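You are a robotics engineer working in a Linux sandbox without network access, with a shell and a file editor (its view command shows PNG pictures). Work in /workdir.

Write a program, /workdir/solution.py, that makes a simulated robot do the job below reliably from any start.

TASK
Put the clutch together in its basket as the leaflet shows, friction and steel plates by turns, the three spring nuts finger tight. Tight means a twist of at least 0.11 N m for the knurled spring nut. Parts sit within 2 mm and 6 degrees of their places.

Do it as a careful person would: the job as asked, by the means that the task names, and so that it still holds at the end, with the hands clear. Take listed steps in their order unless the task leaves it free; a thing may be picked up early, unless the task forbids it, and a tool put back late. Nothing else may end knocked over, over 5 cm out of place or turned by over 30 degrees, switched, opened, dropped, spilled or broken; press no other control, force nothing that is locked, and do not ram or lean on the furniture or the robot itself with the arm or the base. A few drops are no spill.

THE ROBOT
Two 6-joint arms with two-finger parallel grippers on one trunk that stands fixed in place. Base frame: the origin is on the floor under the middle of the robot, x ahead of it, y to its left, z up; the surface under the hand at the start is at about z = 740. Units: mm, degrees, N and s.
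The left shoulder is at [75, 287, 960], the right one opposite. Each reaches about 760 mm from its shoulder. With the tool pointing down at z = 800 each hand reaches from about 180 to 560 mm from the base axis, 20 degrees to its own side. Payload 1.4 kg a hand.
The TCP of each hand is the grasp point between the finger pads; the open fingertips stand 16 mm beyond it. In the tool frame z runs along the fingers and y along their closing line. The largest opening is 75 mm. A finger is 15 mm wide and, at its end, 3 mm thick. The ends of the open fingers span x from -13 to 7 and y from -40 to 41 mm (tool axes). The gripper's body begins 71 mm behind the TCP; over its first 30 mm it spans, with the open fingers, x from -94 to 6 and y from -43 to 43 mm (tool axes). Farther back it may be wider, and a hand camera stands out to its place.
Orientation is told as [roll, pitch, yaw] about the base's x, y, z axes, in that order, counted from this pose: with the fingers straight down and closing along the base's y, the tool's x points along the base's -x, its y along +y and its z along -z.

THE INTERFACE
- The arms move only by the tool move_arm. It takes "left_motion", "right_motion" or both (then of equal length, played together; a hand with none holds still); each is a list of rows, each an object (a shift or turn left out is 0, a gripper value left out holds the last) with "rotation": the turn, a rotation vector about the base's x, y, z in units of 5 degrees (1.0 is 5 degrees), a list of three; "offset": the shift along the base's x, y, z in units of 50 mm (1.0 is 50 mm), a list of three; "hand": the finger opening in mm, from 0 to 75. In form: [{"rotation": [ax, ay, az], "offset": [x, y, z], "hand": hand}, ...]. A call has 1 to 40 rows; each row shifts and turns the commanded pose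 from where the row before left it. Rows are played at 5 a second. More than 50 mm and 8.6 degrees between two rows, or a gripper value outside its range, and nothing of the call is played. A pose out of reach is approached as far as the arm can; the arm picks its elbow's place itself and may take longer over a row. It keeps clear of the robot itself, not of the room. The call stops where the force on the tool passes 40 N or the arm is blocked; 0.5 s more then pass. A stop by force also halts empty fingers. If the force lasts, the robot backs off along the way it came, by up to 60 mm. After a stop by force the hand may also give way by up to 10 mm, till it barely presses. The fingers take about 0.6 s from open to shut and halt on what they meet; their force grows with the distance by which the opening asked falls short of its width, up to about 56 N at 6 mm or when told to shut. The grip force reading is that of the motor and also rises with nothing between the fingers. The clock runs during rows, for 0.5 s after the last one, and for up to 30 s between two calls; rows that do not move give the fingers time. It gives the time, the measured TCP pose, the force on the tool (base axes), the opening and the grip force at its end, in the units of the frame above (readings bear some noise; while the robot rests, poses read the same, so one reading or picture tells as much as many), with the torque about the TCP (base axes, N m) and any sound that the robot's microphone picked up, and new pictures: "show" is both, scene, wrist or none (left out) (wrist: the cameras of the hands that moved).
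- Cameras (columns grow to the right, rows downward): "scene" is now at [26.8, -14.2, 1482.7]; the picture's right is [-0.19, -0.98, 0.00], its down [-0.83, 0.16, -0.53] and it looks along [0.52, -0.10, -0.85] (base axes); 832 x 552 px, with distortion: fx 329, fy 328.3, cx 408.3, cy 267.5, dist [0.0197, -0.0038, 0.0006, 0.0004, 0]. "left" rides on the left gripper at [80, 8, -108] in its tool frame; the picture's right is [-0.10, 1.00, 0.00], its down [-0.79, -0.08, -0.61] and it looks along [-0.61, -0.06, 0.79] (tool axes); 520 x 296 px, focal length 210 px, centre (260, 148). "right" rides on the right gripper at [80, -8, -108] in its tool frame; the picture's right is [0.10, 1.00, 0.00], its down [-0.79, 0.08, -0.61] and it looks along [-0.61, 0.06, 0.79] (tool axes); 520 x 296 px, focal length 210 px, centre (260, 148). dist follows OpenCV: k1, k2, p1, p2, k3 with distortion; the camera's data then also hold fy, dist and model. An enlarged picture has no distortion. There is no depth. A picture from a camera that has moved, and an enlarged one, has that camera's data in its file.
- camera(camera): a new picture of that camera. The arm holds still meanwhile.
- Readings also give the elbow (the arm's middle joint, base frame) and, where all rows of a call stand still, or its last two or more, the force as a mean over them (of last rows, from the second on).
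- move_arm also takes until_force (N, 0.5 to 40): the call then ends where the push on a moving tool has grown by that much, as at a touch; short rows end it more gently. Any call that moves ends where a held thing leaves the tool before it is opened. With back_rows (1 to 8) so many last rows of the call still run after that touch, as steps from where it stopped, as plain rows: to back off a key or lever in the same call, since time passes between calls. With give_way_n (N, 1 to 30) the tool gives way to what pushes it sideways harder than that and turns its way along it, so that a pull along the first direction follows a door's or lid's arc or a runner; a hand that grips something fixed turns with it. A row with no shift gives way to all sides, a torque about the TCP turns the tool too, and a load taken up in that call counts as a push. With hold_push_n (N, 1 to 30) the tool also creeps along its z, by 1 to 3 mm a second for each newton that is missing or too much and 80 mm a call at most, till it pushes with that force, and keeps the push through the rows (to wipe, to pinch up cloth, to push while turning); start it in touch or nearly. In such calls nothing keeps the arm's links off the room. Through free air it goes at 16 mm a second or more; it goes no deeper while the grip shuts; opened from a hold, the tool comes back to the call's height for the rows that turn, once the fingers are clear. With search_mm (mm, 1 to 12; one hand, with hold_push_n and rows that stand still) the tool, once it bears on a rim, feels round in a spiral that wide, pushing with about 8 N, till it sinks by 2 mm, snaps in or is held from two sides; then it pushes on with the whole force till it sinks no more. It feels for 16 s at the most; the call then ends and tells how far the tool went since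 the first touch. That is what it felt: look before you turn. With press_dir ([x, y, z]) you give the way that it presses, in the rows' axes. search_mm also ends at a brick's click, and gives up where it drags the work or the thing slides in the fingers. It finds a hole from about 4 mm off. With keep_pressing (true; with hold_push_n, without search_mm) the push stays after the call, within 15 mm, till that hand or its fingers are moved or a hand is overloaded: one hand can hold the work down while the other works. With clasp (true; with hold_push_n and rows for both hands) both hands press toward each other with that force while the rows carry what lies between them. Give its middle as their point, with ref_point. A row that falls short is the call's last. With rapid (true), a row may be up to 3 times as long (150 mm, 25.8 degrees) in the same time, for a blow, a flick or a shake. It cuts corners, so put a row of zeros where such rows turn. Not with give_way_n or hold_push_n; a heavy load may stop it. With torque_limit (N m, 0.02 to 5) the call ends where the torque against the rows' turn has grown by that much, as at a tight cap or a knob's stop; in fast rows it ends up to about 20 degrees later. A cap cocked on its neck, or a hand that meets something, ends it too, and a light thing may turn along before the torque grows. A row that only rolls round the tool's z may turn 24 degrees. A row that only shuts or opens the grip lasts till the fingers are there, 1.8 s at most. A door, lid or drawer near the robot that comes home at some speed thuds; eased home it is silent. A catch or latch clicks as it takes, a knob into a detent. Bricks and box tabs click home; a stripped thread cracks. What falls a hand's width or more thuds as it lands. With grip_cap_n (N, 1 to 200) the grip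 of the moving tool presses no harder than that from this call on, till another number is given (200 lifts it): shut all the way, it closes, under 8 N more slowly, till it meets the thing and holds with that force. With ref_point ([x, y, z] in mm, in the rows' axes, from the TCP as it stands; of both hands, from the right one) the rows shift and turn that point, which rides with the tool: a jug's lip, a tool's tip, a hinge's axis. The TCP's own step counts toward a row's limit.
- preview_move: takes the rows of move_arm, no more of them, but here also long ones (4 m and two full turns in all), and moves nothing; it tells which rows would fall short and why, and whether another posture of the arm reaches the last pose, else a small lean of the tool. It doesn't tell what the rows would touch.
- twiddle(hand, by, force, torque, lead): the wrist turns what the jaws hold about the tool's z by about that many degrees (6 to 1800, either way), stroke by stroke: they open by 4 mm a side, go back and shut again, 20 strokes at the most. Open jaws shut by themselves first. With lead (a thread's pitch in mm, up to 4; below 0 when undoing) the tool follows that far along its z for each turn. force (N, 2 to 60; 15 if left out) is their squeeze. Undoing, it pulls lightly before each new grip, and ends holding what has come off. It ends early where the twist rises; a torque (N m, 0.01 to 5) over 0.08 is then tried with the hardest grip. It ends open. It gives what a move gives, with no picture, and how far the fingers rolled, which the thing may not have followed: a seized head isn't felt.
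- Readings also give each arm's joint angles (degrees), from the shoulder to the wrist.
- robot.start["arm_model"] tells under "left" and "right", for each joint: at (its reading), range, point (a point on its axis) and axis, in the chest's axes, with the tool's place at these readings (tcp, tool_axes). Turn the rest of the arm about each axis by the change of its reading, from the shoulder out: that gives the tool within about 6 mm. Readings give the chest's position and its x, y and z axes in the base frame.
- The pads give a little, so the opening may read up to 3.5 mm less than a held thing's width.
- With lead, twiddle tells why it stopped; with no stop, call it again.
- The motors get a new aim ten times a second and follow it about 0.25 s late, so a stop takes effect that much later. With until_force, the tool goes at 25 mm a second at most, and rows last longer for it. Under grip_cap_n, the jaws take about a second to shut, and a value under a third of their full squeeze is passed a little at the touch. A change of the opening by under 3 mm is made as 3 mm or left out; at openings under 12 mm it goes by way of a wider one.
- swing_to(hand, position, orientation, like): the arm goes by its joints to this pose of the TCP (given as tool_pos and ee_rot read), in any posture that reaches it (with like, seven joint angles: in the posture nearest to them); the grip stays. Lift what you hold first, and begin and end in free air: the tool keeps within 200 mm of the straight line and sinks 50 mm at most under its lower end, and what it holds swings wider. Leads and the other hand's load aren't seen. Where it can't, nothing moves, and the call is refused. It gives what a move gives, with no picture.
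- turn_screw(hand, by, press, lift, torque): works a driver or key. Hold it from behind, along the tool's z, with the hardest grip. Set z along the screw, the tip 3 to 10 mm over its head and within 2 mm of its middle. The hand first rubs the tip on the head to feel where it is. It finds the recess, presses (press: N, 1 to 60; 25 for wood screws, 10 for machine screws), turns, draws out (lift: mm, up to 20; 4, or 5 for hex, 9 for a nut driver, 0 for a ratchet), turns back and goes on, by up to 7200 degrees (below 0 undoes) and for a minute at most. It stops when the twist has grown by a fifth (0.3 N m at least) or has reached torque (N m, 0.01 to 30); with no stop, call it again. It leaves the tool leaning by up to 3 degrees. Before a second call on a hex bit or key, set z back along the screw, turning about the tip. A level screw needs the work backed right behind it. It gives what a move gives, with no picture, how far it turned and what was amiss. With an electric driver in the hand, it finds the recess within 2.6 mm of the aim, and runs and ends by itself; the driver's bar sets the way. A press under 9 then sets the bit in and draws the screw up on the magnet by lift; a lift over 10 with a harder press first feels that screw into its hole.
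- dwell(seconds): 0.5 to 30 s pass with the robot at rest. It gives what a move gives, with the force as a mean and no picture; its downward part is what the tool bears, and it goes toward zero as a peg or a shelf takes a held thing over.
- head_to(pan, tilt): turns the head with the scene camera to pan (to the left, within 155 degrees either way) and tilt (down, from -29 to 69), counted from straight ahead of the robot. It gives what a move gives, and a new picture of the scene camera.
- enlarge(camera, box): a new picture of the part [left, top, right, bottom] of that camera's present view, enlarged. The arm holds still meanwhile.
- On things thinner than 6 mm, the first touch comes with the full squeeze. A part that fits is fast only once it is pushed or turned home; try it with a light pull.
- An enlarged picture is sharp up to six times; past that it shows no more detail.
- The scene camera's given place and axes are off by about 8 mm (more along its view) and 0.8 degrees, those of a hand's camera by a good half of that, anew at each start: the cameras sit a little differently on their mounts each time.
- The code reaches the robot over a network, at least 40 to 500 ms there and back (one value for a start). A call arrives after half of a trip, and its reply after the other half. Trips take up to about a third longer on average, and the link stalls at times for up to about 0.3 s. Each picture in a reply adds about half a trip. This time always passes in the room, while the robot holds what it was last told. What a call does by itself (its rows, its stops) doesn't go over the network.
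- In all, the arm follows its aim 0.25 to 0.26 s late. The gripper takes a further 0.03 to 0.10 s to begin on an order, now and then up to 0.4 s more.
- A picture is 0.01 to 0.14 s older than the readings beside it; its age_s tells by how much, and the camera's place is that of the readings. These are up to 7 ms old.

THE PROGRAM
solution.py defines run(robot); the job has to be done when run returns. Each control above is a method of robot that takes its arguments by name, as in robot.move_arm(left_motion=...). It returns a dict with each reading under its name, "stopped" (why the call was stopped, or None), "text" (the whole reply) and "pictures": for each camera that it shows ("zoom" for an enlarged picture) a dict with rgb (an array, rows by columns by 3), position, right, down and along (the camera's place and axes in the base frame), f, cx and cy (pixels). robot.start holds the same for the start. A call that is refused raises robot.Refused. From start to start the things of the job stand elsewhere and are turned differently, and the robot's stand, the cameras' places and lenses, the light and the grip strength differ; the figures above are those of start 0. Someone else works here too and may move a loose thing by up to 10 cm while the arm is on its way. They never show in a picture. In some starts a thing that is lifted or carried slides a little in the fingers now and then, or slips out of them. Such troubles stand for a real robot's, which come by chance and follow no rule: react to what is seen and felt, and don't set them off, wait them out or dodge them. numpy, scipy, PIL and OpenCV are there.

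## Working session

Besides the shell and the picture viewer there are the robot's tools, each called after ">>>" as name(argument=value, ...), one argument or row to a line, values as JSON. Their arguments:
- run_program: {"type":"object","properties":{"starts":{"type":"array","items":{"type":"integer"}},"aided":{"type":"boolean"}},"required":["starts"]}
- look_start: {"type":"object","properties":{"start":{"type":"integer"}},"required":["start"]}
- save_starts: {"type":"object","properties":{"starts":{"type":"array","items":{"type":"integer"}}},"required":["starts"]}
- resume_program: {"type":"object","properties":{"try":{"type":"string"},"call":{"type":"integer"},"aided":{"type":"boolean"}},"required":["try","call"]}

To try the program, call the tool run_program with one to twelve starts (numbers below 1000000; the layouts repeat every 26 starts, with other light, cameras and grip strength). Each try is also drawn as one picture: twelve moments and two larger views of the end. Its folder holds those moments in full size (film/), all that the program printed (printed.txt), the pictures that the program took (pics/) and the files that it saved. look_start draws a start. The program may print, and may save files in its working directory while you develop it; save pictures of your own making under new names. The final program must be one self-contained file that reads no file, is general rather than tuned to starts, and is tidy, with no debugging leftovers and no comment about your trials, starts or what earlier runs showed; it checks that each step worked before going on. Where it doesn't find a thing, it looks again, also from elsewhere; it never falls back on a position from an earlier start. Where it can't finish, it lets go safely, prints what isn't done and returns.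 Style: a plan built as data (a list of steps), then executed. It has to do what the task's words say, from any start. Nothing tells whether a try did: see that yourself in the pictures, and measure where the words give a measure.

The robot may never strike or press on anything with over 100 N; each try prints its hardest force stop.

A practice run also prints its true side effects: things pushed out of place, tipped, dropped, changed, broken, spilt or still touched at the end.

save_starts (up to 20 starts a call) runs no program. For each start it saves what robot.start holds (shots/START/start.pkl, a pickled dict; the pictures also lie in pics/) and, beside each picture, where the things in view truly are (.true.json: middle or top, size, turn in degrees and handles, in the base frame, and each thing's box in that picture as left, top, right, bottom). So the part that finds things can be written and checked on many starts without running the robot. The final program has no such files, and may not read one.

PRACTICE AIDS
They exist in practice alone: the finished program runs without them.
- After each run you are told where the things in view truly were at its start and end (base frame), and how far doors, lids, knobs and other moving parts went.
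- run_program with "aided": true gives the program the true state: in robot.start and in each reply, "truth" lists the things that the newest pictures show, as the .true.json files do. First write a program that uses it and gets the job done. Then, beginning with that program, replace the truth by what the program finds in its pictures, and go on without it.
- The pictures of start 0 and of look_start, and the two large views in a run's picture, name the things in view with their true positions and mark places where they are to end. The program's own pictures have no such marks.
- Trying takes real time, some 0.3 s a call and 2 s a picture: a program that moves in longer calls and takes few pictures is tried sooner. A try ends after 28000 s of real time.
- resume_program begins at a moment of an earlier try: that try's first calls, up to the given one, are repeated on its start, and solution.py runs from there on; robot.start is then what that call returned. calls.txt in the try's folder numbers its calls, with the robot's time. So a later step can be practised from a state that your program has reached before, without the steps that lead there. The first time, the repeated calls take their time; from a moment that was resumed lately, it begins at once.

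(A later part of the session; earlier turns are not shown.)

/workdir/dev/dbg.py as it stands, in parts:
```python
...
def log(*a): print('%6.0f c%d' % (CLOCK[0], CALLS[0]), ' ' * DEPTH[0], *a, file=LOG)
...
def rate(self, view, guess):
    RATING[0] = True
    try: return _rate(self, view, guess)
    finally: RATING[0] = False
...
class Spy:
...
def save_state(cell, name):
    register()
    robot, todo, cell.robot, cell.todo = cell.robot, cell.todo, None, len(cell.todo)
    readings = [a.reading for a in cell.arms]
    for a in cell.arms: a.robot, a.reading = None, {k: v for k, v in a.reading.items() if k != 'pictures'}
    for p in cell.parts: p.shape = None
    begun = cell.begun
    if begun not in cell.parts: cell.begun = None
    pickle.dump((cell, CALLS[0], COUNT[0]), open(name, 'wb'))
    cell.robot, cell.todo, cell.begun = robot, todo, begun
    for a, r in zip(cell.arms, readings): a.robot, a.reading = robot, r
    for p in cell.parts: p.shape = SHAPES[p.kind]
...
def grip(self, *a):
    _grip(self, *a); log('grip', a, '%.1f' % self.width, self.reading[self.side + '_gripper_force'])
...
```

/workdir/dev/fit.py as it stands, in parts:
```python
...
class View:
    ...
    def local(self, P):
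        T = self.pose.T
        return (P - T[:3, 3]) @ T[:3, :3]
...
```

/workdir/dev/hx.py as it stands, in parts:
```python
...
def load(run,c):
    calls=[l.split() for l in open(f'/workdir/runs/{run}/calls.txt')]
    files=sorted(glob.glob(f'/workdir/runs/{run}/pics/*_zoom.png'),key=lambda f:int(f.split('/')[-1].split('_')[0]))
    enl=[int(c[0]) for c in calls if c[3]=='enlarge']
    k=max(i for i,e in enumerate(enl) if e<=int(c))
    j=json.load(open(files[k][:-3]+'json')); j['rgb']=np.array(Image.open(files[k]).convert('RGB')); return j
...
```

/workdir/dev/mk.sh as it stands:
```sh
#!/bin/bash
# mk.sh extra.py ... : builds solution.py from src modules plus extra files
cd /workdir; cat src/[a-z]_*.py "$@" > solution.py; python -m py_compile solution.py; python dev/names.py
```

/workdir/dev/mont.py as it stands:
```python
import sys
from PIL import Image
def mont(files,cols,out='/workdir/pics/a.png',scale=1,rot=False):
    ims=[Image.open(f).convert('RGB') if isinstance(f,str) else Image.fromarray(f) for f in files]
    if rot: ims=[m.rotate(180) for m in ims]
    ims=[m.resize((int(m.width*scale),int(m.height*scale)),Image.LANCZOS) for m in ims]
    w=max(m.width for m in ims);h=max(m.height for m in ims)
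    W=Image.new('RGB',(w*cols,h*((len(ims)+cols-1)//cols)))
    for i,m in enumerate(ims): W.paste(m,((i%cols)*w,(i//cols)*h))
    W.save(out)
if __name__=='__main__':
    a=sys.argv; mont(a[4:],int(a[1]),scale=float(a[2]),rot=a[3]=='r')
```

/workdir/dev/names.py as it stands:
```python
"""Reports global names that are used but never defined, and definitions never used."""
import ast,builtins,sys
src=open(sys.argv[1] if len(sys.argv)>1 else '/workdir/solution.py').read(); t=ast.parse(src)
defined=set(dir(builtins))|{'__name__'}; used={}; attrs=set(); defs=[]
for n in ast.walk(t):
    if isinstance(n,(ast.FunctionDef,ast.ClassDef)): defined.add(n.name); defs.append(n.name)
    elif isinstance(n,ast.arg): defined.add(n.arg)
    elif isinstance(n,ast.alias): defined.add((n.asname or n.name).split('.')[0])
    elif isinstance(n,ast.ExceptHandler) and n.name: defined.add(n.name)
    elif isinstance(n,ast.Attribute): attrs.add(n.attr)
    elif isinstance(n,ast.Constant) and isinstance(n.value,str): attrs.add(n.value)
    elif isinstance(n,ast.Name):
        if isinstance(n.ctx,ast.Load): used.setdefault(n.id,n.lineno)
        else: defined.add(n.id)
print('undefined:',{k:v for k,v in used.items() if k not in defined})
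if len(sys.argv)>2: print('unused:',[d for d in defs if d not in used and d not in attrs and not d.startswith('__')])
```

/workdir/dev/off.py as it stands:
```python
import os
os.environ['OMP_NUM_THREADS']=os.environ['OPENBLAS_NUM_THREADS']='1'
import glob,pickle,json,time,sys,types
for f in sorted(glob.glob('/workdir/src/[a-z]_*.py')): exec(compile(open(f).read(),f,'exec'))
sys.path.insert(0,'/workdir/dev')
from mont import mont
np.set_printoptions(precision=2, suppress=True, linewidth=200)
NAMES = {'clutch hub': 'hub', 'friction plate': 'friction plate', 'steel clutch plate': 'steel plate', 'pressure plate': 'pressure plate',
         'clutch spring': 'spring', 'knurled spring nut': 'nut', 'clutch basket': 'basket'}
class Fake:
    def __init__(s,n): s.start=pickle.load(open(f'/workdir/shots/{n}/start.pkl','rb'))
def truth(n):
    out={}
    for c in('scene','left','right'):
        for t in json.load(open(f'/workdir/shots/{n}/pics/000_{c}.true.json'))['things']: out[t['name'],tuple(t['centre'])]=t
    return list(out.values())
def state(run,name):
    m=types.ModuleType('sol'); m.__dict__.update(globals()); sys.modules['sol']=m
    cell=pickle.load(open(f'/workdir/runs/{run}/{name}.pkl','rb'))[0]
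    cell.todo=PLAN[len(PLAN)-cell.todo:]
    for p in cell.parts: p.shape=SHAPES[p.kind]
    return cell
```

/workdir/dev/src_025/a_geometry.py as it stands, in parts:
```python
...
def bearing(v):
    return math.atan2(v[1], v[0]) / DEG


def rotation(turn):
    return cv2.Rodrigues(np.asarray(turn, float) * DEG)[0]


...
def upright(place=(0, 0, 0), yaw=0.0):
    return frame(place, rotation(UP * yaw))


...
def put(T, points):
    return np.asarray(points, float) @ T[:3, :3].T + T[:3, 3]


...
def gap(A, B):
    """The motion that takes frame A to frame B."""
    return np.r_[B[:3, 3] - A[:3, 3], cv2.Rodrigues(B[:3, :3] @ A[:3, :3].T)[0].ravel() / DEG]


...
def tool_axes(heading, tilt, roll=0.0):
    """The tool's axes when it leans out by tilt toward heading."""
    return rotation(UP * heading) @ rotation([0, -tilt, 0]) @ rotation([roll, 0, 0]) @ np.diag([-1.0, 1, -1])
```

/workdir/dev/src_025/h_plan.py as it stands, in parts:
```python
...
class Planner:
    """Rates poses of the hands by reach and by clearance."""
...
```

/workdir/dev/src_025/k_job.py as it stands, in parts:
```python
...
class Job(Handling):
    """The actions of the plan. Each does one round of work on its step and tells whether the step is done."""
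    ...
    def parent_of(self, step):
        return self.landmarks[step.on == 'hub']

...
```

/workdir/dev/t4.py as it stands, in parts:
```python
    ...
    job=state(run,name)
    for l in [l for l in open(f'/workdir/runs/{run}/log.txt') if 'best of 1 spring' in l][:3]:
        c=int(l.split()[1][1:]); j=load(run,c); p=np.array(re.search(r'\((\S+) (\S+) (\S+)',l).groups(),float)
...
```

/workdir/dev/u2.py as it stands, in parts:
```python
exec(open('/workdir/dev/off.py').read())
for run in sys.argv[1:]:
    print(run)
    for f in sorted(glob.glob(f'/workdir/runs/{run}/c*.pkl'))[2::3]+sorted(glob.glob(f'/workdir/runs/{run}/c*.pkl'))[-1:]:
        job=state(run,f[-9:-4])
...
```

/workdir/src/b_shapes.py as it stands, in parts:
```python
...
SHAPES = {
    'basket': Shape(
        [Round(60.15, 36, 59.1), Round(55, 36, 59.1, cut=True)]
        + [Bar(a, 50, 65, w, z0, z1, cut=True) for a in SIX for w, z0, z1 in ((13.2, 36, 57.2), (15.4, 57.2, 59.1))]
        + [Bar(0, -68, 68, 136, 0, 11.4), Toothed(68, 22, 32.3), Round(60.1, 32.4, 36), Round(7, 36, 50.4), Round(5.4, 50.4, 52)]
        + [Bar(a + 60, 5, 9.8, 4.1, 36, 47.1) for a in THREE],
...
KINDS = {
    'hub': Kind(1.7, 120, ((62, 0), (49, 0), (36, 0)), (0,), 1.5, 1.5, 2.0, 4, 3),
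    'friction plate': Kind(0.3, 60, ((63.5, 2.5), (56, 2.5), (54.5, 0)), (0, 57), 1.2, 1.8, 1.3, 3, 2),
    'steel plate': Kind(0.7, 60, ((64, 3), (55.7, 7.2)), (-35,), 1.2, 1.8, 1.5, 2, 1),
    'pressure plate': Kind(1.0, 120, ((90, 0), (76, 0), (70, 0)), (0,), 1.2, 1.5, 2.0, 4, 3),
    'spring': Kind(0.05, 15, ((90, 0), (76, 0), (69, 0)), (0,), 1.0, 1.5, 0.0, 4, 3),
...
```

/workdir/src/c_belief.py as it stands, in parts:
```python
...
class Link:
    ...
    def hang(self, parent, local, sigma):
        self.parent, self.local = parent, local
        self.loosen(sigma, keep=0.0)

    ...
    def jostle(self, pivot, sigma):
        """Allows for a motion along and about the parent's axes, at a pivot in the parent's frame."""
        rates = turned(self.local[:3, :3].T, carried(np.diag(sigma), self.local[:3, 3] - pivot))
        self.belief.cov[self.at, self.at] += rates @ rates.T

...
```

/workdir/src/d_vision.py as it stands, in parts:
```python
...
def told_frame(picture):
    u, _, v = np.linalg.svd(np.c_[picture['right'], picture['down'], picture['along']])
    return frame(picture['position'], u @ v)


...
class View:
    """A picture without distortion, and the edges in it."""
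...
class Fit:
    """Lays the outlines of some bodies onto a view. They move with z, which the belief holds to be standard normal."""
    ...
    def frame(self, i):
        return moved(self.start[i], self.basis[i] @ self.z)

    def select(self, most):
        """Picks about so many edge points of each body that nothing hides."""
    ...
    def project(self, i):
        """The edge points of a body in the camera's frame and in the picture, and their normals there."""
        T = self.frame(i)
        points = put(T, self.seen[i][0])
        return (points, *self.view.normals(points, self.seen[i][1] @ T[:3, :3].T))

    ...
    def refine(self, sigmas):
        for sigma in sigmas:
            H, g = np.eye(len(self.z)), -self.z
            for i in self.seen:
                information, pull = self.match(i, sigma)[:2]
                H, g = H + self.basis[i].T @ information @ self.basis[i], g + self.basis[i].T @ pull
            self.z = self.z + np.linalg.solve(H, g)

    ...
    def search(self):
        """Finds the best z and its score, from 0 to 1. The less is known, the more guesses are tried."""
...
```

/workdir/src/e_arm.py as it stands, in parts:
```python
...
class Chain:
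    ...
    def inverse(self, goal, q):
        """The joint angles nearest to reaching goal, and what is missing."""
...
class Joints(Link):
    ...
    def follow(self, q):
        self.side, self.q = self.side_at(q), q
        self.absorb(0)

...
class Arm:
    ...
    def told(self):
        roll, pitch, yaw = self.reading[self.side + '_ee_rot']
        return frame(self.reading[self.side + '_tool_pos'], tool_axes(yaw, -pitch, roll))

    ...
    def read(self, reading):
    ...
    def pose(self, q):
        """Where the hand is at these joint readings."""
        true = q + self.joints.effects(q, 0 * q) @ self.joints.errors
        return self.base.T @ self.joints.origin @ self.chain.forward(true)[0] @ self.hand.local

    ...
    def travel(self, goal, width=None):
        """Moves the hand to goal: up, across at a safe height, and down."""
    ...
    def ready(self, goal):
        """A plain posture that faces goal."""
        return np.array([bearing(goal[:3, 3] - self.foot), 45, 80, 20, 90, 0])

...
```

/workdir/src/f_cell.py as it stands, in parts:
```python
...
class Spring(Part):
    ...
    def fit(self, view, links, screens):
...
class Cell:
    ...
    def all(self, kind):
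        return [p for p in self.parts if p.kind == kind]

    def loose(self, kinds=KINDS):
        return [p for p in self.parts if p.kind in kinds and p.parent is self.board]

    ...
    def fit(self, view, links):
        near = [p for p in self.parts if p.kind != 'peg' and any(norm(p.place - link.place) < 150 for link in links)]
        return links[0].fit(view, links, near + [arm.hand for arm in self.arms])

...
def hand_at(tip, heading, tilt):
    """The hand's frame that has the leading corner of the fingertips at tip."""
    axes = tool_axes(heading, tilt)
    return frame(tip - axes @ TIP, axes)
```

```bash
cd /workdir && cat > dev/y5.py <<'E'

def run(robot):
    robot = Spy(robot); job = Job(robot)
    out = open('body.txt', 'w')
    arm, other = job.arms[1], job.arms[0]
    for a in (other, arm):
        s = np.sign(a.foot[1]); a.travel(a.pose(np.array([s * 10, -8, 97, 75, 90, 0.])))
        log(a.side, a.hand.place, a.q)
    robot.robot.camera(camera='scene')
    arm.travel(hand_at(np.array([430, -250, 950.]), 0, 20))
    for tilt, z, y, heading in itertools.product((-30, 0, 20, 40, 55), (755, 800, 850, 900, 950), (-60, -200, -350), (-40, 0, 40)):
        T = frame([480 if tilt > 0 else 380, y, z], tool_axes(heading + bearing([300, y + 287]), tilt))
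        m = gap(arm.command, T)
        r = robot.robot.preview_move(right_motion=[{'offset': list(m[:3] / 50), 'rotation': list(m[3:] / 5)}] + [{'offset': [-1, 0, 0]}] * 7)
        print(tilt, z, y, heading, T[0, 3], r['text'].replace('\n', '|'), file=out, flush=True)
E
dev/mk.sh dev/dbg.py dev/y5.py; grep -c leant runs/029_start*/log.txt
```

```text
undefined: {}
runs/029_start1/log.txt:0
runs/029_start11/log.txt:67
```

>>> run_program(
  starts=[11],
)

```text
start 11: the program ran to its end; ended at 29 s after 229 calls; force stops 0; side effects: none; picture: runs/030_start11/film.png
truly, at the start (base frame, mm): clutch hub middle [719.0, 196.0, 774.0], turned 89.0 degrees; friction plate middle [630.0, 355.0, 760.0], turned -90.0 degrees; steel clutch plate middle [630.0, -105.0, 759.0], turned -90.0 degrees; friction plate middle [465.0, 355.0, 760.0], turned -90.0 degrees; steel clutch plate middle [630.0, -255.0, 759.0], turned -90.0 degrees; friction plate middle [465.0, 205.0, 760.0], turned -90.0 degrees; pressure plate middle [430.0, -231.0, 759.0], turned 92.0 degrees; clutch spring middle [488.0, 17.0, 759.0], turned -25.0 degrees; clutch spring middle [540.0, -83.0, 759.0], turned -78.0 degrees; clutch spring middle [461.0, -113.0, 759.0], turned -17.0 degrees; knurled spring nut middle [440.0, -40.0, 755.0], turned -90.0 degrees; knurled spring nut middle [398.0, -63.0, 755.0], turned 121.0 degrees; knurled spring nut middle [384.0, -142.0, 755.0], turned 18.0 degrees; clutch parts board middle [545.0, 50.0, 749.0], turned -90.0 degrees; clutch basket middle [615.0, 50.0, 778.0], turned -90.0 degrees
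truly, at the end (base frame, mm): clutch hub middle [719.0, 196.0, 774.0], turned 89.0 degrees; friction plate middle [630.0, 355.0, 760.0], turned -90.0 degrees; steel clutch plate middle [630.0, -105.0, 759.0], turned -90.0 degrees; friction plate middle [465.0, 355.0, 760.0], turned -90.0 degrees; steel clutch plate middle [630.0, -255.0, 759.0], turned -90.0 degrees; friction plate middle [465.0, 205.0, 760.0], turned -90.0 degrees; pressure plate middle [430.0, -231.0, 759.0], turned 92.0 degrees; clutch spring middle [488.0, 17.0, 759.0], turned -25.0 degrees; clutch spring middle [540.0, -83.0, 759.0], turned -78.0 degrees; clutch spring middle [461.0, -113.0, 759.0], turned -17.0 degrees; knurled spring nut middle [440.0, -40.0, 755.0], turned -90.0 degrees; knurled spring nut middle [398.0, -63.0, 755.0], turned 121.0 degrees; knurled spring nut middle [384.0, -142.0, 755.0], turned 18.0 degrees; clutch parts board middle [545.0, 50.0, 749.0], turned -90.0 degrees; clutch basket middle [615.0, 50.0, 778.0], turned -90.0 degrees; leaflet middle [837.0, -162.0, 873.0], turned -92.0 degrees
```

```bash
cd /workdir && grep 'right\|left' runs/030_start11/log.txt | head -4; head -3 runs/030_start11/body.txt | cut -c1-700; ls runs/030_start11/pics
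```

```text
     2 c1  left [ 305.12  255.23 1044.1 ] [10.01 -8.6  97.16 75.14 89.84  0.13]
     5 c2  right [ 305.72 -342.39 1044.  ] [-9.89 -8.44 97.03 75.21 90.21  0.36]
-30 755 -60 -40 380.0 right hand would fall short: row 1, 6, 7, 8 (row 1: joint 4 at its end (1 is at the shoulder); short by 12.0 mm and 2.0 degrees; no clear posture reaches the last pose from here)
-30 755 -60 0 380.0 right hand would fall short: row 1, 5, 6, 7, 8 (row 1: joint 4 at its end (1 is at the shoulder); short by 47.0 mm and 11.0 degrees; no clear posture reaches the last pose from here)
-30 755 -60 40 380.0 right hand would fall short: row 1, 5, 6, 7, 8 (row 1: joint 4 at its end (1 is at the shoulder); short by 9.0 mm and 3.0 degrees; no clear posture reaches the last pose from here)
000_left.json
000_left.png
000_right.json
000_right.png
000_scene.json
000_scene.png
003_scene.json
003_scene.png
```

```bash
cd /workdir && cat > dev/u4.py <<'E'
exec(open('/workdir/dev/off.py').read())
import re
for l in open('/workdir/runs/030_start11/body.txt'):
    w=l.split(); tilt,z,y,heading,x0=map(float,w[:5])
    m=re.search(r'\(row (\d): (.*?); short by (\S+) mm and (\S+) deg',l)
    if not m or 'body' not in m[2] or m[1]=='1': continue
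    x=x0-50*(int(m[1])-1)+float(m[3])
    T=frame([x,y,z],tool_axes(heading+bearing([300,y+287]),tilt))
    print(int(tilt),int(z),int(y),int(heading),'x',x,'cam',np.round(put(T,[80,-8,-108])),'wrist',np.round(put(T,[-44,0,-186])))
E
python dev/u4.py | awk 'NR%2==0' | head -60; grep -o '(row [0-9]: [a-z ]*[0-9]*' runs/030_start11/body.txt | cut -d: -f2 | sort | uniq -c
```

```text
-30 755 -200 0 x 165.0 cam [ 153. -212.  889.] wrist [ 291. -163.  894.]
-30 755 -350 -40 x 199.0 cam [ 183. -343.  889.] wrist [ 280. -453.  894.]
-30 755 -350 40 x 178.0 cam [ 168. -364.  889.] wrist [ 294. -288.  894.]
-30 800 -200 0 x 185.0 cam [ 173. -212.  934.] wrist [ 311. -163.  939.]
-30 800 -350 -40 x 202.0 cam [ 186. -343.  934.] wrist [ 283. -453.  939.]
-30 800 -350 40 x 192.0 cam [ 182. -364.  934.] wrist [ 308. -288.  939.]
-30 850 -200 40 x 205.0 cam [ 203. -217.  984.] wrist [278. -91. 989.]
-30 850 -350 40 x 195.0 cam [ 185. -364.  984.] wrist [ 311. -288.  989.]
0 755 -60 0 x 207.0 cam [ 148. -115.  863.] wrist [242. -33. 941.]
0 755 -200 -40 x 196.0 cam [ 120. -175.  863.] wrist [ 236. -218.  941.]
0 755 -200 40 x 218.0 cam [ 180. -271.  863.] wrist [ 242. -163.  941.]
0 755 -350 0 x 205.0 cam [ 125. -341.  863.] wrist [ 248. -359.  941.]
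0 800 -60 -40 x 173.0 cam [ 93. -64. 908.] wrist [217. -62. 986.]
0 800 -60 40 x 228.0 cam [ 218. -140.  908.] wrist [238. -17. 986.]
0 800 -200 0 x 188.0 cam [ 113. -230.  908.] wrist [ 230. -188.  986.]
0 800 -350 -40 x 215.0 cam [ 159. -292.  908.] wrist [ 242. -385.  986.]
0 800 -350 40 x 199.0 cam [ 132. -395.  908.] wrist [ 238. -329.  986.]
0 850 -60 0 x 197.0 cam [ 138. -115.  958.] wrist [ 232.  -33. 1036.]
0 850 -200 -40 x 188.0 cam [ 112. -175.  958.] wrist [ 228. -218. 1036.]
0 850 -200 40 x 203.0 cam [ 165. -271.  958.] wrist [ 227. -163. 1036.]
0 850 -350 0 x 219.0 cam [ 139. -341.  958.] wrist [ 262. -359. 1036.]
0 900 -60 40 x 38.0 cam [  28. -140. 1008.] wrist [  48.  -17. 1086.]
0 900 -200 0 x 104.0 cam [  29. -230. 1008.] wrist [ 146. -188. 1086.]
0 900 -350 -40 x 174.0 cam [ 118. -292. 1008.] wrist [ 201. -385. 1086.]
0 900 -350 40 x 166.0 cam [  99. -395. 1008.] wrist [ 205. -329. 1086.]
0 950 -200 -40 x 120.0 cam [  44. -175. 1058.] wrist [ 160. -218. 1136.]
0 950 -350 -40 x 138.0 cam [  82. -292. 1058.] wrist [ 165. -385. 1136.]
0 950 -350 40 x 157.0 cam [  90. -395. 1058.] wrist [ 196. -329. 1136.]
20 755 -60 0 x 273.0 cam [ 188. -134.  829.] wrist [255. -73. 945.]
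20 755 -200 -40 x 297.0 cam [ 191. -162.  829.] wrist [ 277. -191.  945.]
20 755 -200 40 x 241.0 cam [ 185. -298.  829.] wrist [ 229. -218.  945.]
20 755 -350 0 x 302.0 cam [ 191. -335.  829.] wrist [ 280. -345.  945.]
20 800 -60 -40 x 194.0 cam [ 82. -62. 874.] wrist [172. -59. 990.]
20 800 -60 40 x 233.0 cam [ 216. -171.  874.] wrist [228. -82. 990.]
20 800 -200 0 x 235.0 cam [ 130. -239.  874.] wrist [ 214. -206.  990.]
20 800 -350 -40 x 228.0 cam [ 152. -267.  874.] wrist [ 214. -332.  990.]
20 800 -350 40 x 218.0 cam [ 123. -410.  874.] wrist [ 198. -361.  990.]
20 850 -60 0 x 198.0 cam [ 113. -134.  924.] wrist [ 180.  -73. 1040.]
20 850 -200 -40 x 193.0 cam [  87. -162.  924.] wrist [ 173. -191. 1040.]
20 850 -200 40 x 206.0 cam [ 150. -298.  924.] wrist [ 194. -218. 1040.]
20 850 -350 0 x 254.0 cam [ 143. -335.  924.] wrist [ 232. -345. 1040.]
20 900 -200 -40 x 153.0 cam [  47. -162.  974.] wrist [ 133. -191. 1090.]
20 900 -200 40 x 186.0 cam [ 130. -298.  974.] wrist [ 174. -218. 1090.]
20 900 -350 0 x 254.0 cam [ 143. -335.  974.] wrist [ 232. -345. 1090.]
20 950 -200 40 x 164.0 cam [ 108. -298. 1024.] wrist [ 152. -218. 1140.]
20 950 -350 0 x 215.0 cam [ 104. -335. 1024.] wrist [ 193. -345. 1140.]
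40 755 -60 -40 x 318.0 cam [187. -61. 786.] wrist [232. -56. 926.]
40 755 -60 40 x 238.0 cam [ 217. -189.  786.] wrist [ 219. -144.  926.]
40 755 -200 0 x 315.0 cam [ 192. -244.  786.] wrist [ 233. -224.  926.]
40 755 -350 -40 x 274.0 cam [ 187. -252.  786.] wrist [ 221. -282.  926.]
40 755 -350 40 x 302.0 cam [ 191. -419.  786.] wrist [ 226. -390.  926.]
40 800 -60 0 x 289.0 cam [ 190. -145.  831.] wrist [ 221. -112.  971.]
40 800 -200 -40 x 316.0 cam [ 193. -155.  831.] wrist [ 237. -165.  971.]
40 800 -200 40 x 252.0 cam [ 186. -313.  831.] wrist [ 204. -271.  971.]
40 800 -350 0 x 322.0 cam [ 192. -331.  831.] wrist [ 238. -332.  971.]
40 850 -60 -40 x 181.0 cam [ 50. -61. 881.] wrist [  95.  -56. 1021.]
40 850 -60 40 x 212.0 cam [ 191. -189.  881.] wrist [ 193. -144. 1021.]
40 850 -200 0 x 253.0 cam [ 130. -244.  881.] wrist [ 171. -224. 1021.]
40 850 -350 -40 x 211.0 cam [ 124. -252.  881.] wrist [ 158. -282. 1021.]
40 850 -350 40 x 200.0 cam [  89. -419.  881.] wrist [ 124. -390. 1021.]
      6  joint 3
     31  joint 4
      2  joint 6
    163  the arm would meet the robot
```

View /workdir/runs/030_start11/pics/003_scene.png

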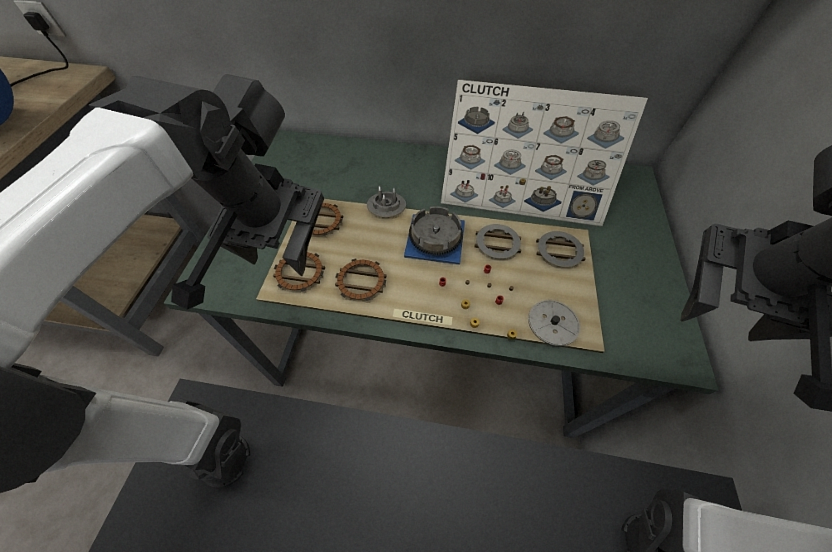

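```bash
cd /workdir && for s in 1 2 3 4 5 7 9 10 11 12; do grep -B4 -A3 -m2 '!!.*not seen in the hand' runs/027_start$s/log.txt | grep ' fit \|grip (\|not seen' | cut -c1-125 | sed "s/^/$s /" | tail -4; done; sed -n '474,520p' runs/027_start9/log.txt | grep -v STOCK | cut -c1-150
```

```text
1    434 c252   fit 138 z 0.6 0.1s basket 0.51 n178 [ 0.9  0.1 -0.1  0.  -0.  -0. ] hub 0.51 n95 [ 0.9  0.1 -0.1 -0.  -0.2  0.1
1    442 c254   fit 139 z 1.5 0.0s friction plate 0.30 n219 [ 0.1 -0.2  0.   0.3 -0.2  0.1]
1    442 c254   fit 140 z 0.7 0.1s friction plate 0.31 n216 [ 0.5 -0.4  0.8  0.5 -0.1  0.2]
1    442 c254   !! set_in Mishap the friction plate is not seen in the hand
2    240 c176   !! set_in Mishap the friction plate is not seen in the hand
2    311 c229   fit 128 z 1.6 0.0s friction plate 0.27 n220 [-0.2  0.1 -0.3 -0.4 -0.   0.1]
2    311 c229   fit 129 z 0.6 0.1s friction plate 0.28 n221 [-0.4  0.2 -0.6 -0.5 -0.3  0.1]
2    311 c229   !! set_in Mishap the friction plate is not seen in the hand
3    162 c99   fit 61 z 1.5 0.0s friction plate 0.25 n184 [ 0.1  0.1 -0.1 -0.1  0.1 -0.3]
3    162 c99   fit 62 z 2.4 0.1s friction plate 0.30 n199 [ 0.1  1.   0.1 -0.8 -4.9  2.1]
3    162 c99   !! set_in Mishap the friction plate is not seen in the hand
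4    257 c190   !! set_in Mishap the friction plate is not seen in the hand
4    450 c345   fit 178 z 2.0 0.0s friction plate 0.25 n229 [ 0.1  0.1 -0.1  0.3  0.3  0.3]
4    450 c345   fit 179 z 0.5 0.1s friction plate 0.28 n229 [ 0.2  0.1 -0.3  0.5  0.8  0.4]
4    450 c345   !! set_in Mishap the friction plate is not seen in the hand
5    409 c261   fit 133 z 1.2 0.0s steel plate 0.15 n250 [-0.  -0.  -0.  -0.1 -0.  -0.4]
5    409 c261   fit 134 z 2.2 0.1s steel plate 0.17 n215 [-0.5  3.8  2.4 10.7 -0.9 -0.4]
5    409 c261   !! set_in Mishap the steel plate is not seen in the hand
7    354 c247   fit 126 z 1.0 0.0s friction plate 0.21 n284 [-0.2  0.1  0.   0.1  0.   0.1]
7    354 c247   fit 127 z 2.1 0.1s friction plate 0.22 n289 [-0.4 -3.1 -0.9 -6.2  3.1  4. ]
7    354 c247   !! set_in Mishap the friction plate is not seen in the hand
9    482 c341   fit 169 z 1.3 0.1s basket 0.57 n129 [-1.6 -1.7  0.   0.2 -0.1 -0.1] hub 0.50 n78 [-1.5 -1.7  0.1  0.1 -0.2 -0.1
9    490 c343   fit 170 z 1.3 0.0s friction plate 0.24 n219 [-0.  -0.2  0.   0.3 -0.1 -0. ]
9    490 c343   fit 171 z 1.6 0.1s friction plate 0.29 n189 [-0.1 -0.5 -1.4 -2.8 -0.3 -3. ]
9    490 c343   !! set_in Mishap the friction plate is not seen in the hand
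10    458 c267   fit 133 z 1.3 0.0s friction plate 0.23 n255 [-0.1  0.2 -0.  -0.1  0.1 -0. ]
10    458 c267   fit 134 z 1.2 0.1s friction plate 0.27 n256 [ 0.4  2.2  0.7 -2.3 -0.  -0.7]
10    458 c267   !! set_in Mishap the friction plate is not seen in the hand
11    181 c122   !! set_in Mishap the friction plate is not seen in the hand
11    370 c281   fit 149 z 1.2 0.0s friction plate 0.28 n148 [ 0.   0.1  0.  -0.1 -0.1 -0.1]
11    370 c281   fit 150 z 0.2 0.1s friction plate 0.29 n147 [-0.   0.3  0.2 -0.3 -0.1 -0.2]
11    370 c281   !! set_in Mishap the friction plate is not seen in the hand
12    264 c190   fit 105 z 1.4 0.1s basket 0.47 n140 [ 0.2  1.1  0.2 -0.  -0.  -0. ] hub 0.46 n93 [ 0.2  1.1  0.1 -0.1  0.  -0.1
12    268 c194   fit 106 z 1.0 0.0s friction plate 0.19 n258 [ 0.  -0.1 -0.1 -0.   0.1  0.1]
12    268 c194   fit 107 z 1.3 0.1s friction plate 0.28 n258 [ 0.2  1.2 -1.1 -6.5 -0.8  1.5]
12    268 c194   !! set_in Mishap the friction plate is not seen in the hand
   558 c387   fit 194 z 0.1 0.1s friction plate 0.36 n167 [ 0.  -0.1 -0.1 -0.3  0.1 -0.2]
   558 c388   fit 195 z 0.7 0.1s basket 0.52 n183 [-0.1  0.9 -0.1  0.1 -0.1 -0. ] hub 0.50 n123 [-0.1  1.  -0.1  0.1 -0.  -0. ]
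   558 c388   worked True [-0.1 -0.1 -3.8 -0.  -0.   0.2] in hand [-0.4 -0.1  1.4 -0.   0.1 -0.7]
   558 c388   worked True [-0.1 -0.1 -2.3 -1.3  2.1  0.2] in hand [-0.4 -0.1  1.4 -0.   0.1 -0.7]
   558 c388  let_go left basket(624.9 -97.3 750.2 | 0.4 lean 0.1)
   561 c390   grip (22.9,) 23.2 0.1
   563 c391   !! let_go Mishap the left arm has fallen short of a move
   563 c391  clear
   565 c392   grip (29.2,) 29.3 0.1
   566 c393  take_stock put in friction plate 3
   572 c394   survey None . .
   572 c396    best of 2 hub 0.16 (435.5 -432.1 750.2 | -13.4 lean 0.2) 0.2s
   572 c396    best of 2 friction plate 0.25 (434.0 -431.3 749.8 | 0.4 lean 0.3) 0.1s
   572 c396    best of 2 steel plate 0.27 (434.9 -432.3 749.8 | -5.0 lean 0.3) 0.1s
   572 c396    best of 2 pressure plate 0.55 (433.0 -430.3 750.8 | -26.1 lean 0.2) 0.2s
   572 c396    best of 16 pressure plate 0.59 (433.3 -430.7 750.2 | -26.1 lean 0.1) 1.3s
   572 c396    fit 196 z 0.4 0.1s pressure plate 0.55 n414 [ 0.  -0.   0.  -0.1 -0.1  0.1]
   572 c397    best of 2 hub 0.20 (795.7 -441.9 741.2 | -6.4 lean 0.1) 0.2s
   572 c397    best of 2 friction plate 0.20 (796.0 -459.6 741.4 | -4.7 lean 0.2) 0.1s
   572 c397    best of 2 steel plate 0.24 (783.0 -438.8 764.8 | 0.4 lean 17.9) 0.1s
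   572 c397    best of 2 pressure plate 0.22 (799.8 -457.0 741.5 | -3.3 lean 0.2) 0.1s
   572 c398    best of 2 hub 0.20 (813.3 -419.4 741.4 | 0.3 lean 0.2) 0.2s
   572 c398    best of 2 friction plate 0.22 (800.4 -417.6 760.0 | -4.7 lean 8.8) 0.1s
   572 c398    best of 2 steel plate 0.22 (826.5 -415.0 741.6 | 2.9 lean 0.2) 0.1s
   572 c398    best of 2 pressure plate 0.24 (822.7 -418.3 741.5 | 3.7 lean 0.1) 0.1s
   572 c399    best of 2 hub 0.11 (693.6 -421.9 750.3 | -5.0 lean 0.1) 0.2s
   572 c399    best of 2 friction plate 0.17 (710.1 -415.7 750.3 | -1.5 lean 0.2) 0.1s
   572 c399    best of 2 steel plate 0.12 (698.4 -415.6 757.5 | 17.6 lean 8.1) 0.1s
   572 c399    best of 2 pressure plate 0.14 (707.7 -421.7 750.3 | 1.3 lean 0.1) 0.1s
   572 c400    best of 2 hub 0.21 (844.9 -318.9 741.4 | -4.1 lean 0.0) 0.2s
   572 c400    best of 2 friction plate 0.20 (845.5 -326.4 741.5 | -5.7 lean 0.2) 0.1s
   572 c400    best of 2 steel plate 0.21 (846.7 -315.1 741.4 | 7.4 lean 0.1) 0.1s
   572 c400    best of 2 pressure plate 0.22 (846.7 -316.0 741.3 | 2.6 lean 0.1) 0.1s
   572 c401    best of 2 hub 0.10 (665.7 229.8 750.3 | -0.1 lean 0.0) 0.2s
   572 c401    best of 2 friction plate 0.10 (664.0 229.8 750.2 | -1.0 lean 0.1) 0.2s
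   572 c401    best of 2 steel plate 0.09 (662.6 230.4 750.2 | 0.9 lean 0.1) 0.1s
   572 c401    best of 2 pressure plate 0.11 (660.6 233.9 750.2 | -4.1 lean 0.1) 0.2s
   572 c402    best of 2 hub 0.08 (434.3 230.3 750.2 | 0.7 lean 0.0) 0.2s
   572 c402    best of 2 friction plate 0.10 (433.8 227.6 750.2 | -1.9 lean 0.1) 0.2s
   572 c402    best of 2 steel plate 0.10 (434.6 228.2 750.2 | -14.2 lean 0.1) 0.2s
   572 c402    best of 2 pressure plate 0.10 (435.0 232.0 750.2 | -4.1 lean 0.0) 0.2s
   572 c403    best of 2 hub 0.10 (712.4 -200.8 765.3 | -4.7 lean 14.4) 0.2s
   572 c403    best of 2 friction plate 0.15 (709.3 -207.0 750.2 | 1.3 lean 0.1) 0.2s
   572 c403    best of 2 steel plate 0.12 (710.8 -213.0 750.3 | -1.0 lean 0.2) 0.2s
   572 c403    best of 2 pressure plate 0.10 (708.8 -206.8 750.3 | -0.7 lean 0.2) 0.2s
   572 c404    best of 2 hub 0.16 (771.6 -270.4 741.3 | 16.1 lean 0.1) 0.2s
   572 c404    best of 2 friction plate 0.15 (767.2 -273.9 741.3 | 4.4 lean 0.2) 0.1s
```

```bash
cd /workdir && cat dev/mont.py; python - <<'E'
import sys; sys.path.insert(0,'dev')
from mont import mont
from PIL import Image; import numpy as np
L=[(1,139),(2,128),(3,61),(4,178),(5,133),(7,126),(10,133),(12,106)]
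mont([np.array(Image.open(f'runs/027_start{s}/f{n:03d}.jpg')) for s,n in L],2,scale=0.75)
E
```

```text
import sys
from PIL import Image
def mont(files,cols,out='/workdir/pics/a.png',scale=1,rot=False):
    ims=[Image.open(f).convert('RGB') if isinstance(f,str) else Image.fromarray(f) for f in files]
    if rot: ims=[m.rotate(180) for m in ims]
    ims=[m.resize((int(m.width*scale),int(m.height*scale)),Image.LANCZOS) for m in ims]
    w=max(m.width for m in ims);h=max(m.height for m in ims)
    W=Image.new('RGB',(w*cols,h*((len(ims)+cols-1)//cols)))
    for i,m in enumerate(ims): W.paste(m,((i%cols)*w,(i//cols)*h))
    W.save(out)
if __name__=='__main__':
    a=sys.argv; mont(a[4:],int(a[1]),scale=float(a[2]),rot=a[3]=='r')
```

View /workdir/pics/a.png

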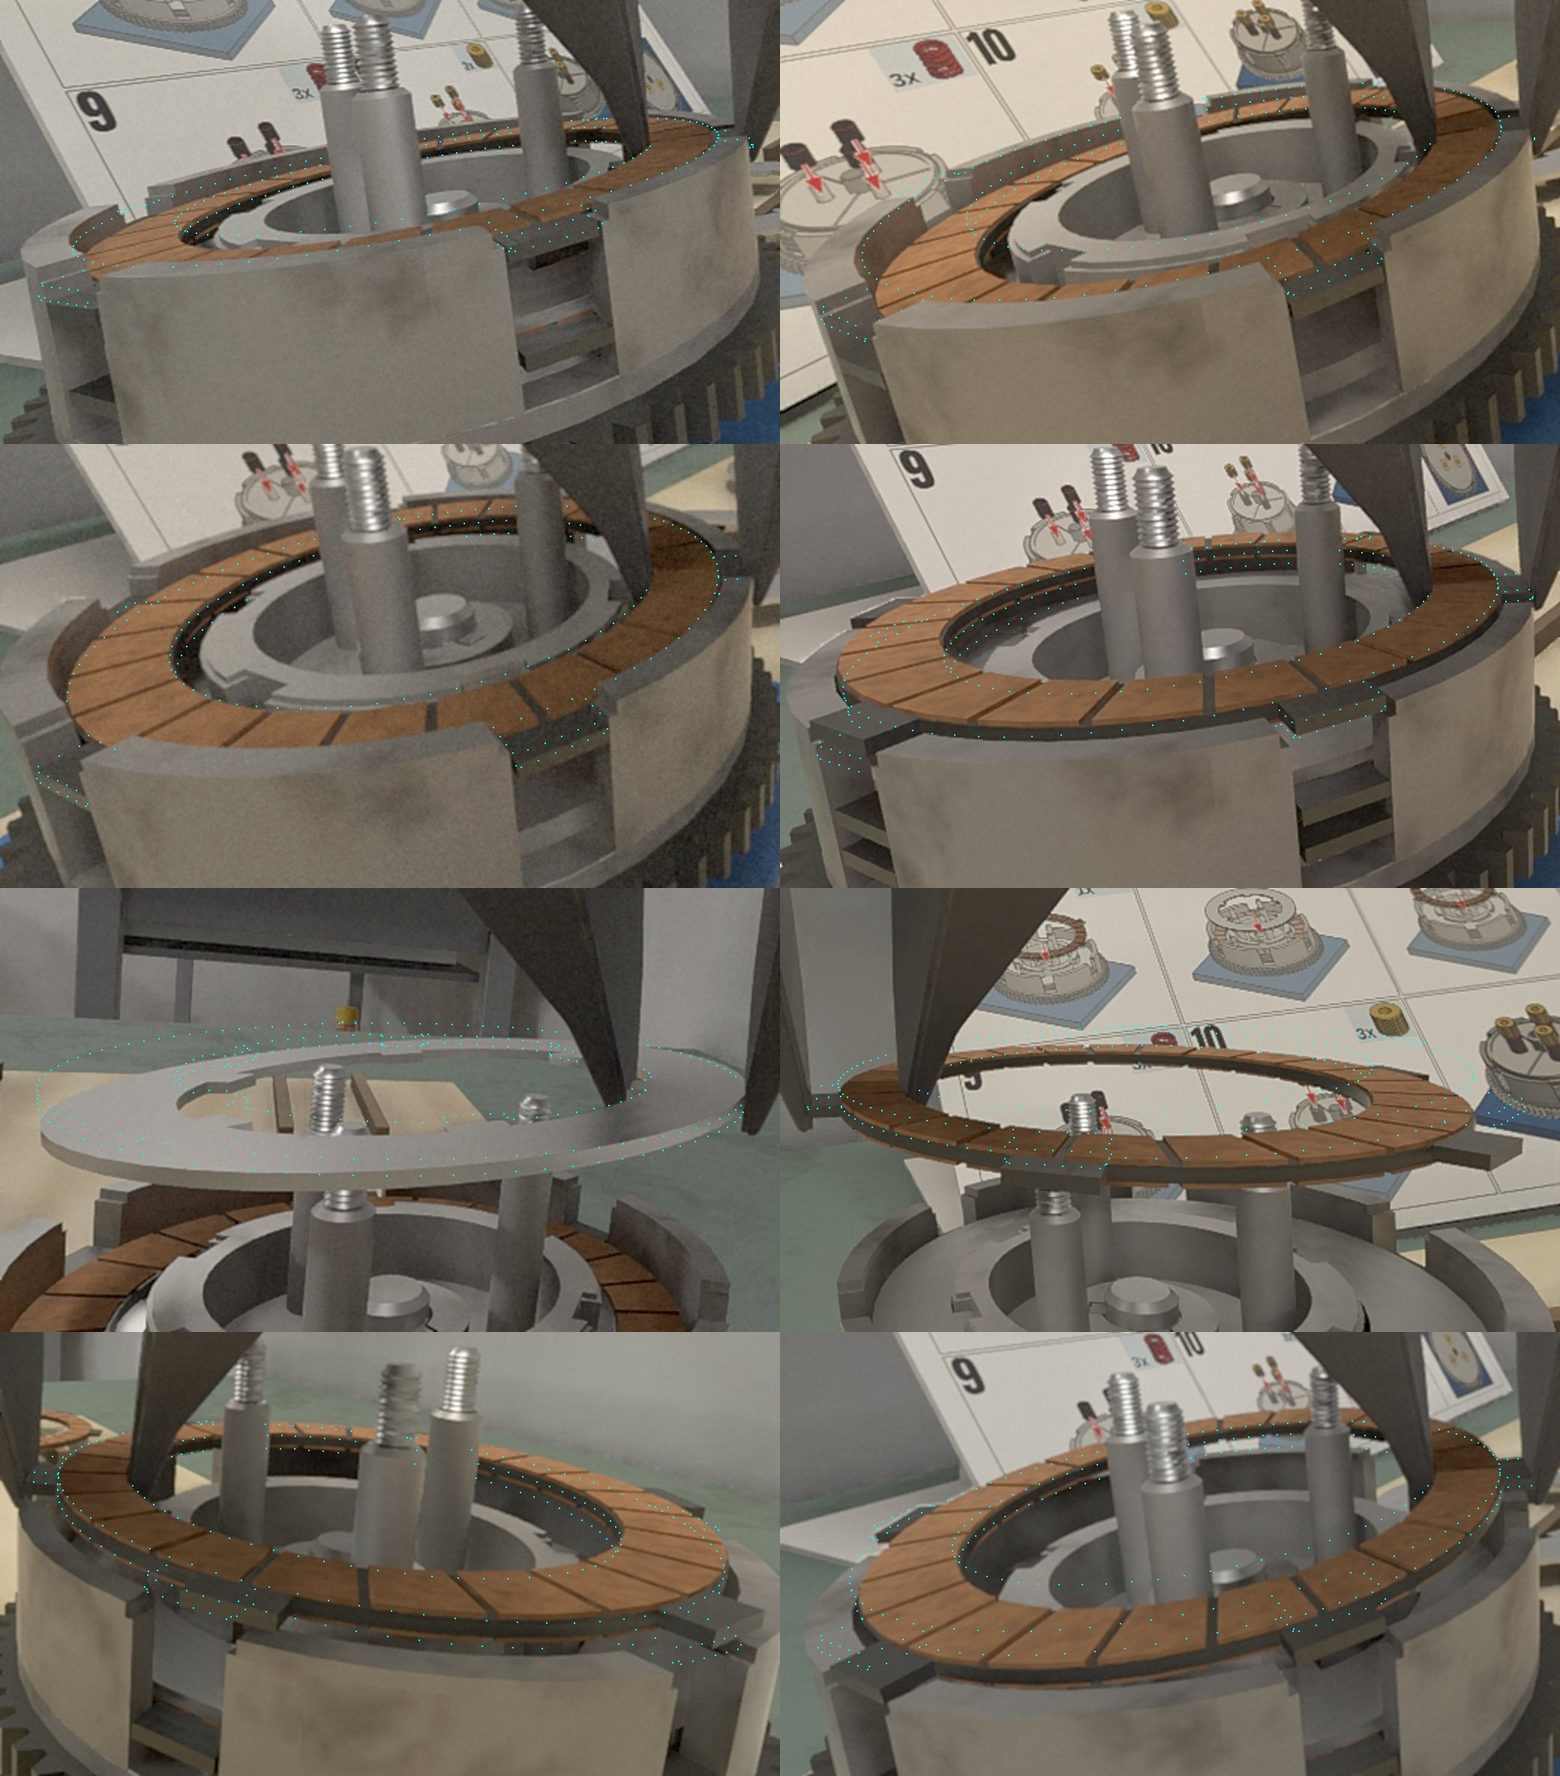

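```bash
cd /workdir && sed -n 1,20p dev/hx.py; cat > dev/u5.py <<'E'
exec(open('/workdir/dev/off.py').read())
import re,copy
from PIL import Image
def load(run,call):
    calls=[l.split() for l in open(f'/workdir/runs/{run}/calls.txt')]
    files=sorted(glob.glob(f'/workdir/runs/{run}/pics/*_zoom.png'),key=lambda f:int(f.split('/')[-1].split('_')[0]))
    enl=[int(c[0]) for c in calls if c[3]=='enlarge']
    f=files[max(i for i,e in enumerate(enl) if e<=call)]
    j=json.load(open(f[:-3]+'json')); j['rgb']=np.array(Image.open(f).convert('RGB')); return j
def view_of(j,cam): return View(j['rgb'],np.array([j['f'],j.get('fy',j['f'])]),np.array([j['cx'],j['cy']])-.5,cam)
def pose_arm(arm,j):
    s=arm.lens; start=pickle.load(open(f'/workdir/shots/{N}/start.pkl','rb'))
    keep=arm.reading; arm.reading=start; mount=inv(arm.told())@told_frame(start['pictures'][arm.side]); arm.reading=keep
    T=told_frame(j)@inv(mount)
    arm.joints.follow(arm.chain.inverse(T,arm.ready(T))[0]); arm.hand.local=np.eye(4)
def before(run,call):
    return state(run,max(f[-9:-4] for f in glob.glob(f'/workdir/runs/{run}/c*.pkl') if int(f[-8:-4])<call))
def plan(job):
    step=job.todo[0]; parent,kind=job.parent_of(step),KINDS[step.kind]
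    level = put(inv(job.basket.T) @ parent.T, step.place)[2]
    seats = [parent.T @ upright(step.place, turn) for turn in range(0, 360, kind.period)]
    move=None
    for part in job.loose([step.kind]):
        move=Planner(job,part).move(seats,kind.stations[-1][0]-level,kind.stations[-1][1],move.cost if move else 30,0) or move
    return move
def overlay(fit):
    im = (255 * (fit.view.rgb / 255.) ** 0.65).astype('u1')
    for i in fit.seen:
        for u, v in np.round(fit.project(i)[1]).astype(int):
            if 0 <= u < im.shape[1] and 0 <= v < im.shape[0]: im[v, u] = [(0, 255, 255), (255, 0, 255), (0, 255, 0)][i % 3]
    return im[::-1, ::-1]
if __name__=='__main__' and sys.argv[0].endswith('u5.py'):
    cases=[]
    for N in (1,2,3,4,5,7,9,10,11,12):
        run=f'027_start{N}'; first=True
        for l in open(f'/workdir/runs/{run}/log.txt'):
            if '=====' in l: first=True
            if '!!' in l:
                if first and 'not seen in the hand' in l:
                    c=int(l.split()[1][1:]); job=before(run,c); m=plan(job); j=load(run,c)
                    pose_arm(m.arm,j); m.arm.hand.shape.width=m.grip.width-0.6
                    m.part.hang(m.arm.hand,inv(m.grip.frame),[1,.7,1,1,1,1]); m.arm.held=m.part
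                    for p in job.parts: p.shape=None
                    cases.append((N,c,job,m.arm,j,m.grip)); print(N,c,m.part.kind,m.cost,m.part.place)
                first=False
    pickle.dump(cases,open('/workdir/dev/held_cases.pkl','wb'))
E
sed -i 's/^    m=types.ModuleType.*$/    m=types.ModuleType("sol"); m.__dict__.update(globals()); sys.modules["sol"]=m/' dev/off.py; python dev/u5.py
```

```text
exec(open('/workdir/dev/off.py').read())
from PIL import Image
class Helix(Shape):
    def __init__(s,R=6.3,w=1.15,turns=6,a=1.0,za=1.0,z0=1.2,H=20):
        s.R,s.w,s.knots=R,w,((0,a,turns-a,turns),(z0,z0+za,H-z0-za,H-z0)); s.turns=turns; s.height=H
    def rise(s,t): return np.interp(t,*s.knots)
    def outline(s,eye):
        t=np.linspace(0,s.turns,1200)
        c=np.c_[s.R*np.cos(2*np.pi*t),s.R*np.sin(2*np.pi*t),s.rise(t)]
        along=unit(np.gradient(c,axis=0)); v=unit(eye-c); n=unit(np.cross(along,v))
        P,A=[],[]
        for side in (-1,1):
            p=c+side*s.w*n
            d=np.cumsum(norm(np.cross(np.gradient(p,axis=0),v),axis=1))
            k=np.flatnonzero(np.diff(d//0.6))
            P.append(p[k]);A.append(along[k])
        P,A=np.vstack(P),np.vstack(A)
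        x,y,z=np.moveaxis(P[:,None]+unit(eye-P)[:,None]*np.arange(0,24,0.6)[:,None],-1,0)
        t=(np.arctan2(y,x)/(2*np.pi)%1)[...,None]+np.arange(int(np.ceil(s.turns)))
        dz=np.where(t<=s.turns,np.abs(z[...,None]-s.rise(t)),9).min(-1)
1 209 friction plate 5.017617360265538 [604.06  -8.97 839.44]
3 99 friction plate 3.9980257431114614 [ 513.79 -100.89  798.59]
4 190 friction plate 4.557195215854996 [ 565.46 -115.    806.63]
4 345 friction plate 9.465527336536084 [ 565.4  -113.76  806.76]
5 261 steel plate 4.194795979087797 [570.3   10.13 839.11]
7 247 friction plate 9.509307442881788 [610.37   5.22 842.31]
9 155 steel plate 4.333526807139155 [624.9  -96.02 803.58]
9 343 friction plate 11.655908803867511 [623.61 -96.99 802.04]
10 267 friction plate 5.383143851003975 [610.34 -98.35 800.93]
11 122 friction plate 4.63159153277052 [607.83  46.46 805.36]
12 194 friction plate 4.4789190597149675 [566.24  -4.67 811.76]
```

```bash
cd /workdir && cat > dev/u6.py <<'E'
exec(open('/workdir/dev/u5.py').read())
cases=pickle.load(open('/workdir/dev/held_cases.pkl','rb')); ims=[]
for N,c,job,arm,j,grip in cases:
    for p in job.parts: p.shape=SHAPES[p.kind]
    v=view_of(j,arm.camera); held=arm.held; base=held.local.copy(); R=[]
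    t=time.time()
    for rx in (-10,-5,0,5,10):
      for ry in range(-24,25,6):
        for rz in (-6,0,6):
            held.hang(arm.hand,frame(job.PADS)@frame(axes=rotation([rx,ry,rz]))@frame(-job.PADS)@base,[.3]*6)
            held.jostle(job.PADS,[2,1,2,2.5,3,3]); f=Fit(v,[held],[job.basket]+job.all('hub')+[arm.hand]); f.select(150); f.refine((6,5,4,3,3,2,2)); f.select(300); f.refine((1.5,1.2,1)); R.append((f.rate(),f))
    R.sort(key=lambda r:-r[0]); f=R[0][1]
    T=arm.camera.local@f.frame(0); D=T@inv(base)
    print(N,c,np.round([r[0] for r in R[:12:2]],2),'shift',put(D,job.PADS)-job.PADS,'turn',gap(np.eye(4),D)[3:],'%.0fs'%(time.time()-t),flush=True)
    ims.append(overlay(f))
mont(ims,3)
E
python dev/u6.py
```

```text
1 209 [0.55 0.27 0.26 0.25 0.25 0.24] shift [ 1.8  -0.01  0.07] turn [-2.89 -0.37  0.07] 2s
3 99 [0.31 0.31 0.28 0.27 0.27 0.27] shift [-0.65 -0.53  0.39] turn [  5.95 -23.64   0.11] 2s
4 190 [0.5  0.33 0.28 0.27 0.26 0.26] shift [ 0.48 -0.29  0.84] turn [ 2.69 -0.   -1.09] 2s
4 345 [0.53 0.27 0.26 0.25 0.25 0.25] shift [ 0.95 -0.44  0.87] turn [-1.21 -0.83  1.98] 2s
5 261 [0.6  0.27 0.2  0.19 0.18 0.17] shift [-0.71  0.24 -1.47] turn [ 2.72  0.06 -2.65] 2s
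7 247 [0.62 0.32 0.27 0.25 0.24 0.24] shift [0.88 0.01 0.96] turn [-2.03 -0.57  0.68] 2s
9 155 [0.5  0.26 0.25 0.25 0.25 0.24] shift [ 1.48  0.29 -2.96] turn [ 0.78 -0.94 -5.37] 2s
9 343 [0.5  0.38 0.37 0.34 0.32 0.31] shift [ 0.59 -0.13 -0.82] turn [0.53 1.35 0.32] 2s
10 267 [0.28 0.25 0.22 0.22 0.21 0.21] shift [ 1.37  0.33 -1.43] turn [-4.43 -0.42 -5.87] 2s
11 122 [0.36 0.29 0.27 0.26 0.26 0.25] shift [-0.03 -0.75  0.63] turn [ 3.44  0.14 -0.25] 2s
12 194 [0.5  0.25 0.24 0.23 0.23 0.22] shift [-0.33 -0.54 -0.8 ] turn [ 1.39 -5.7   0.66] 2s
```

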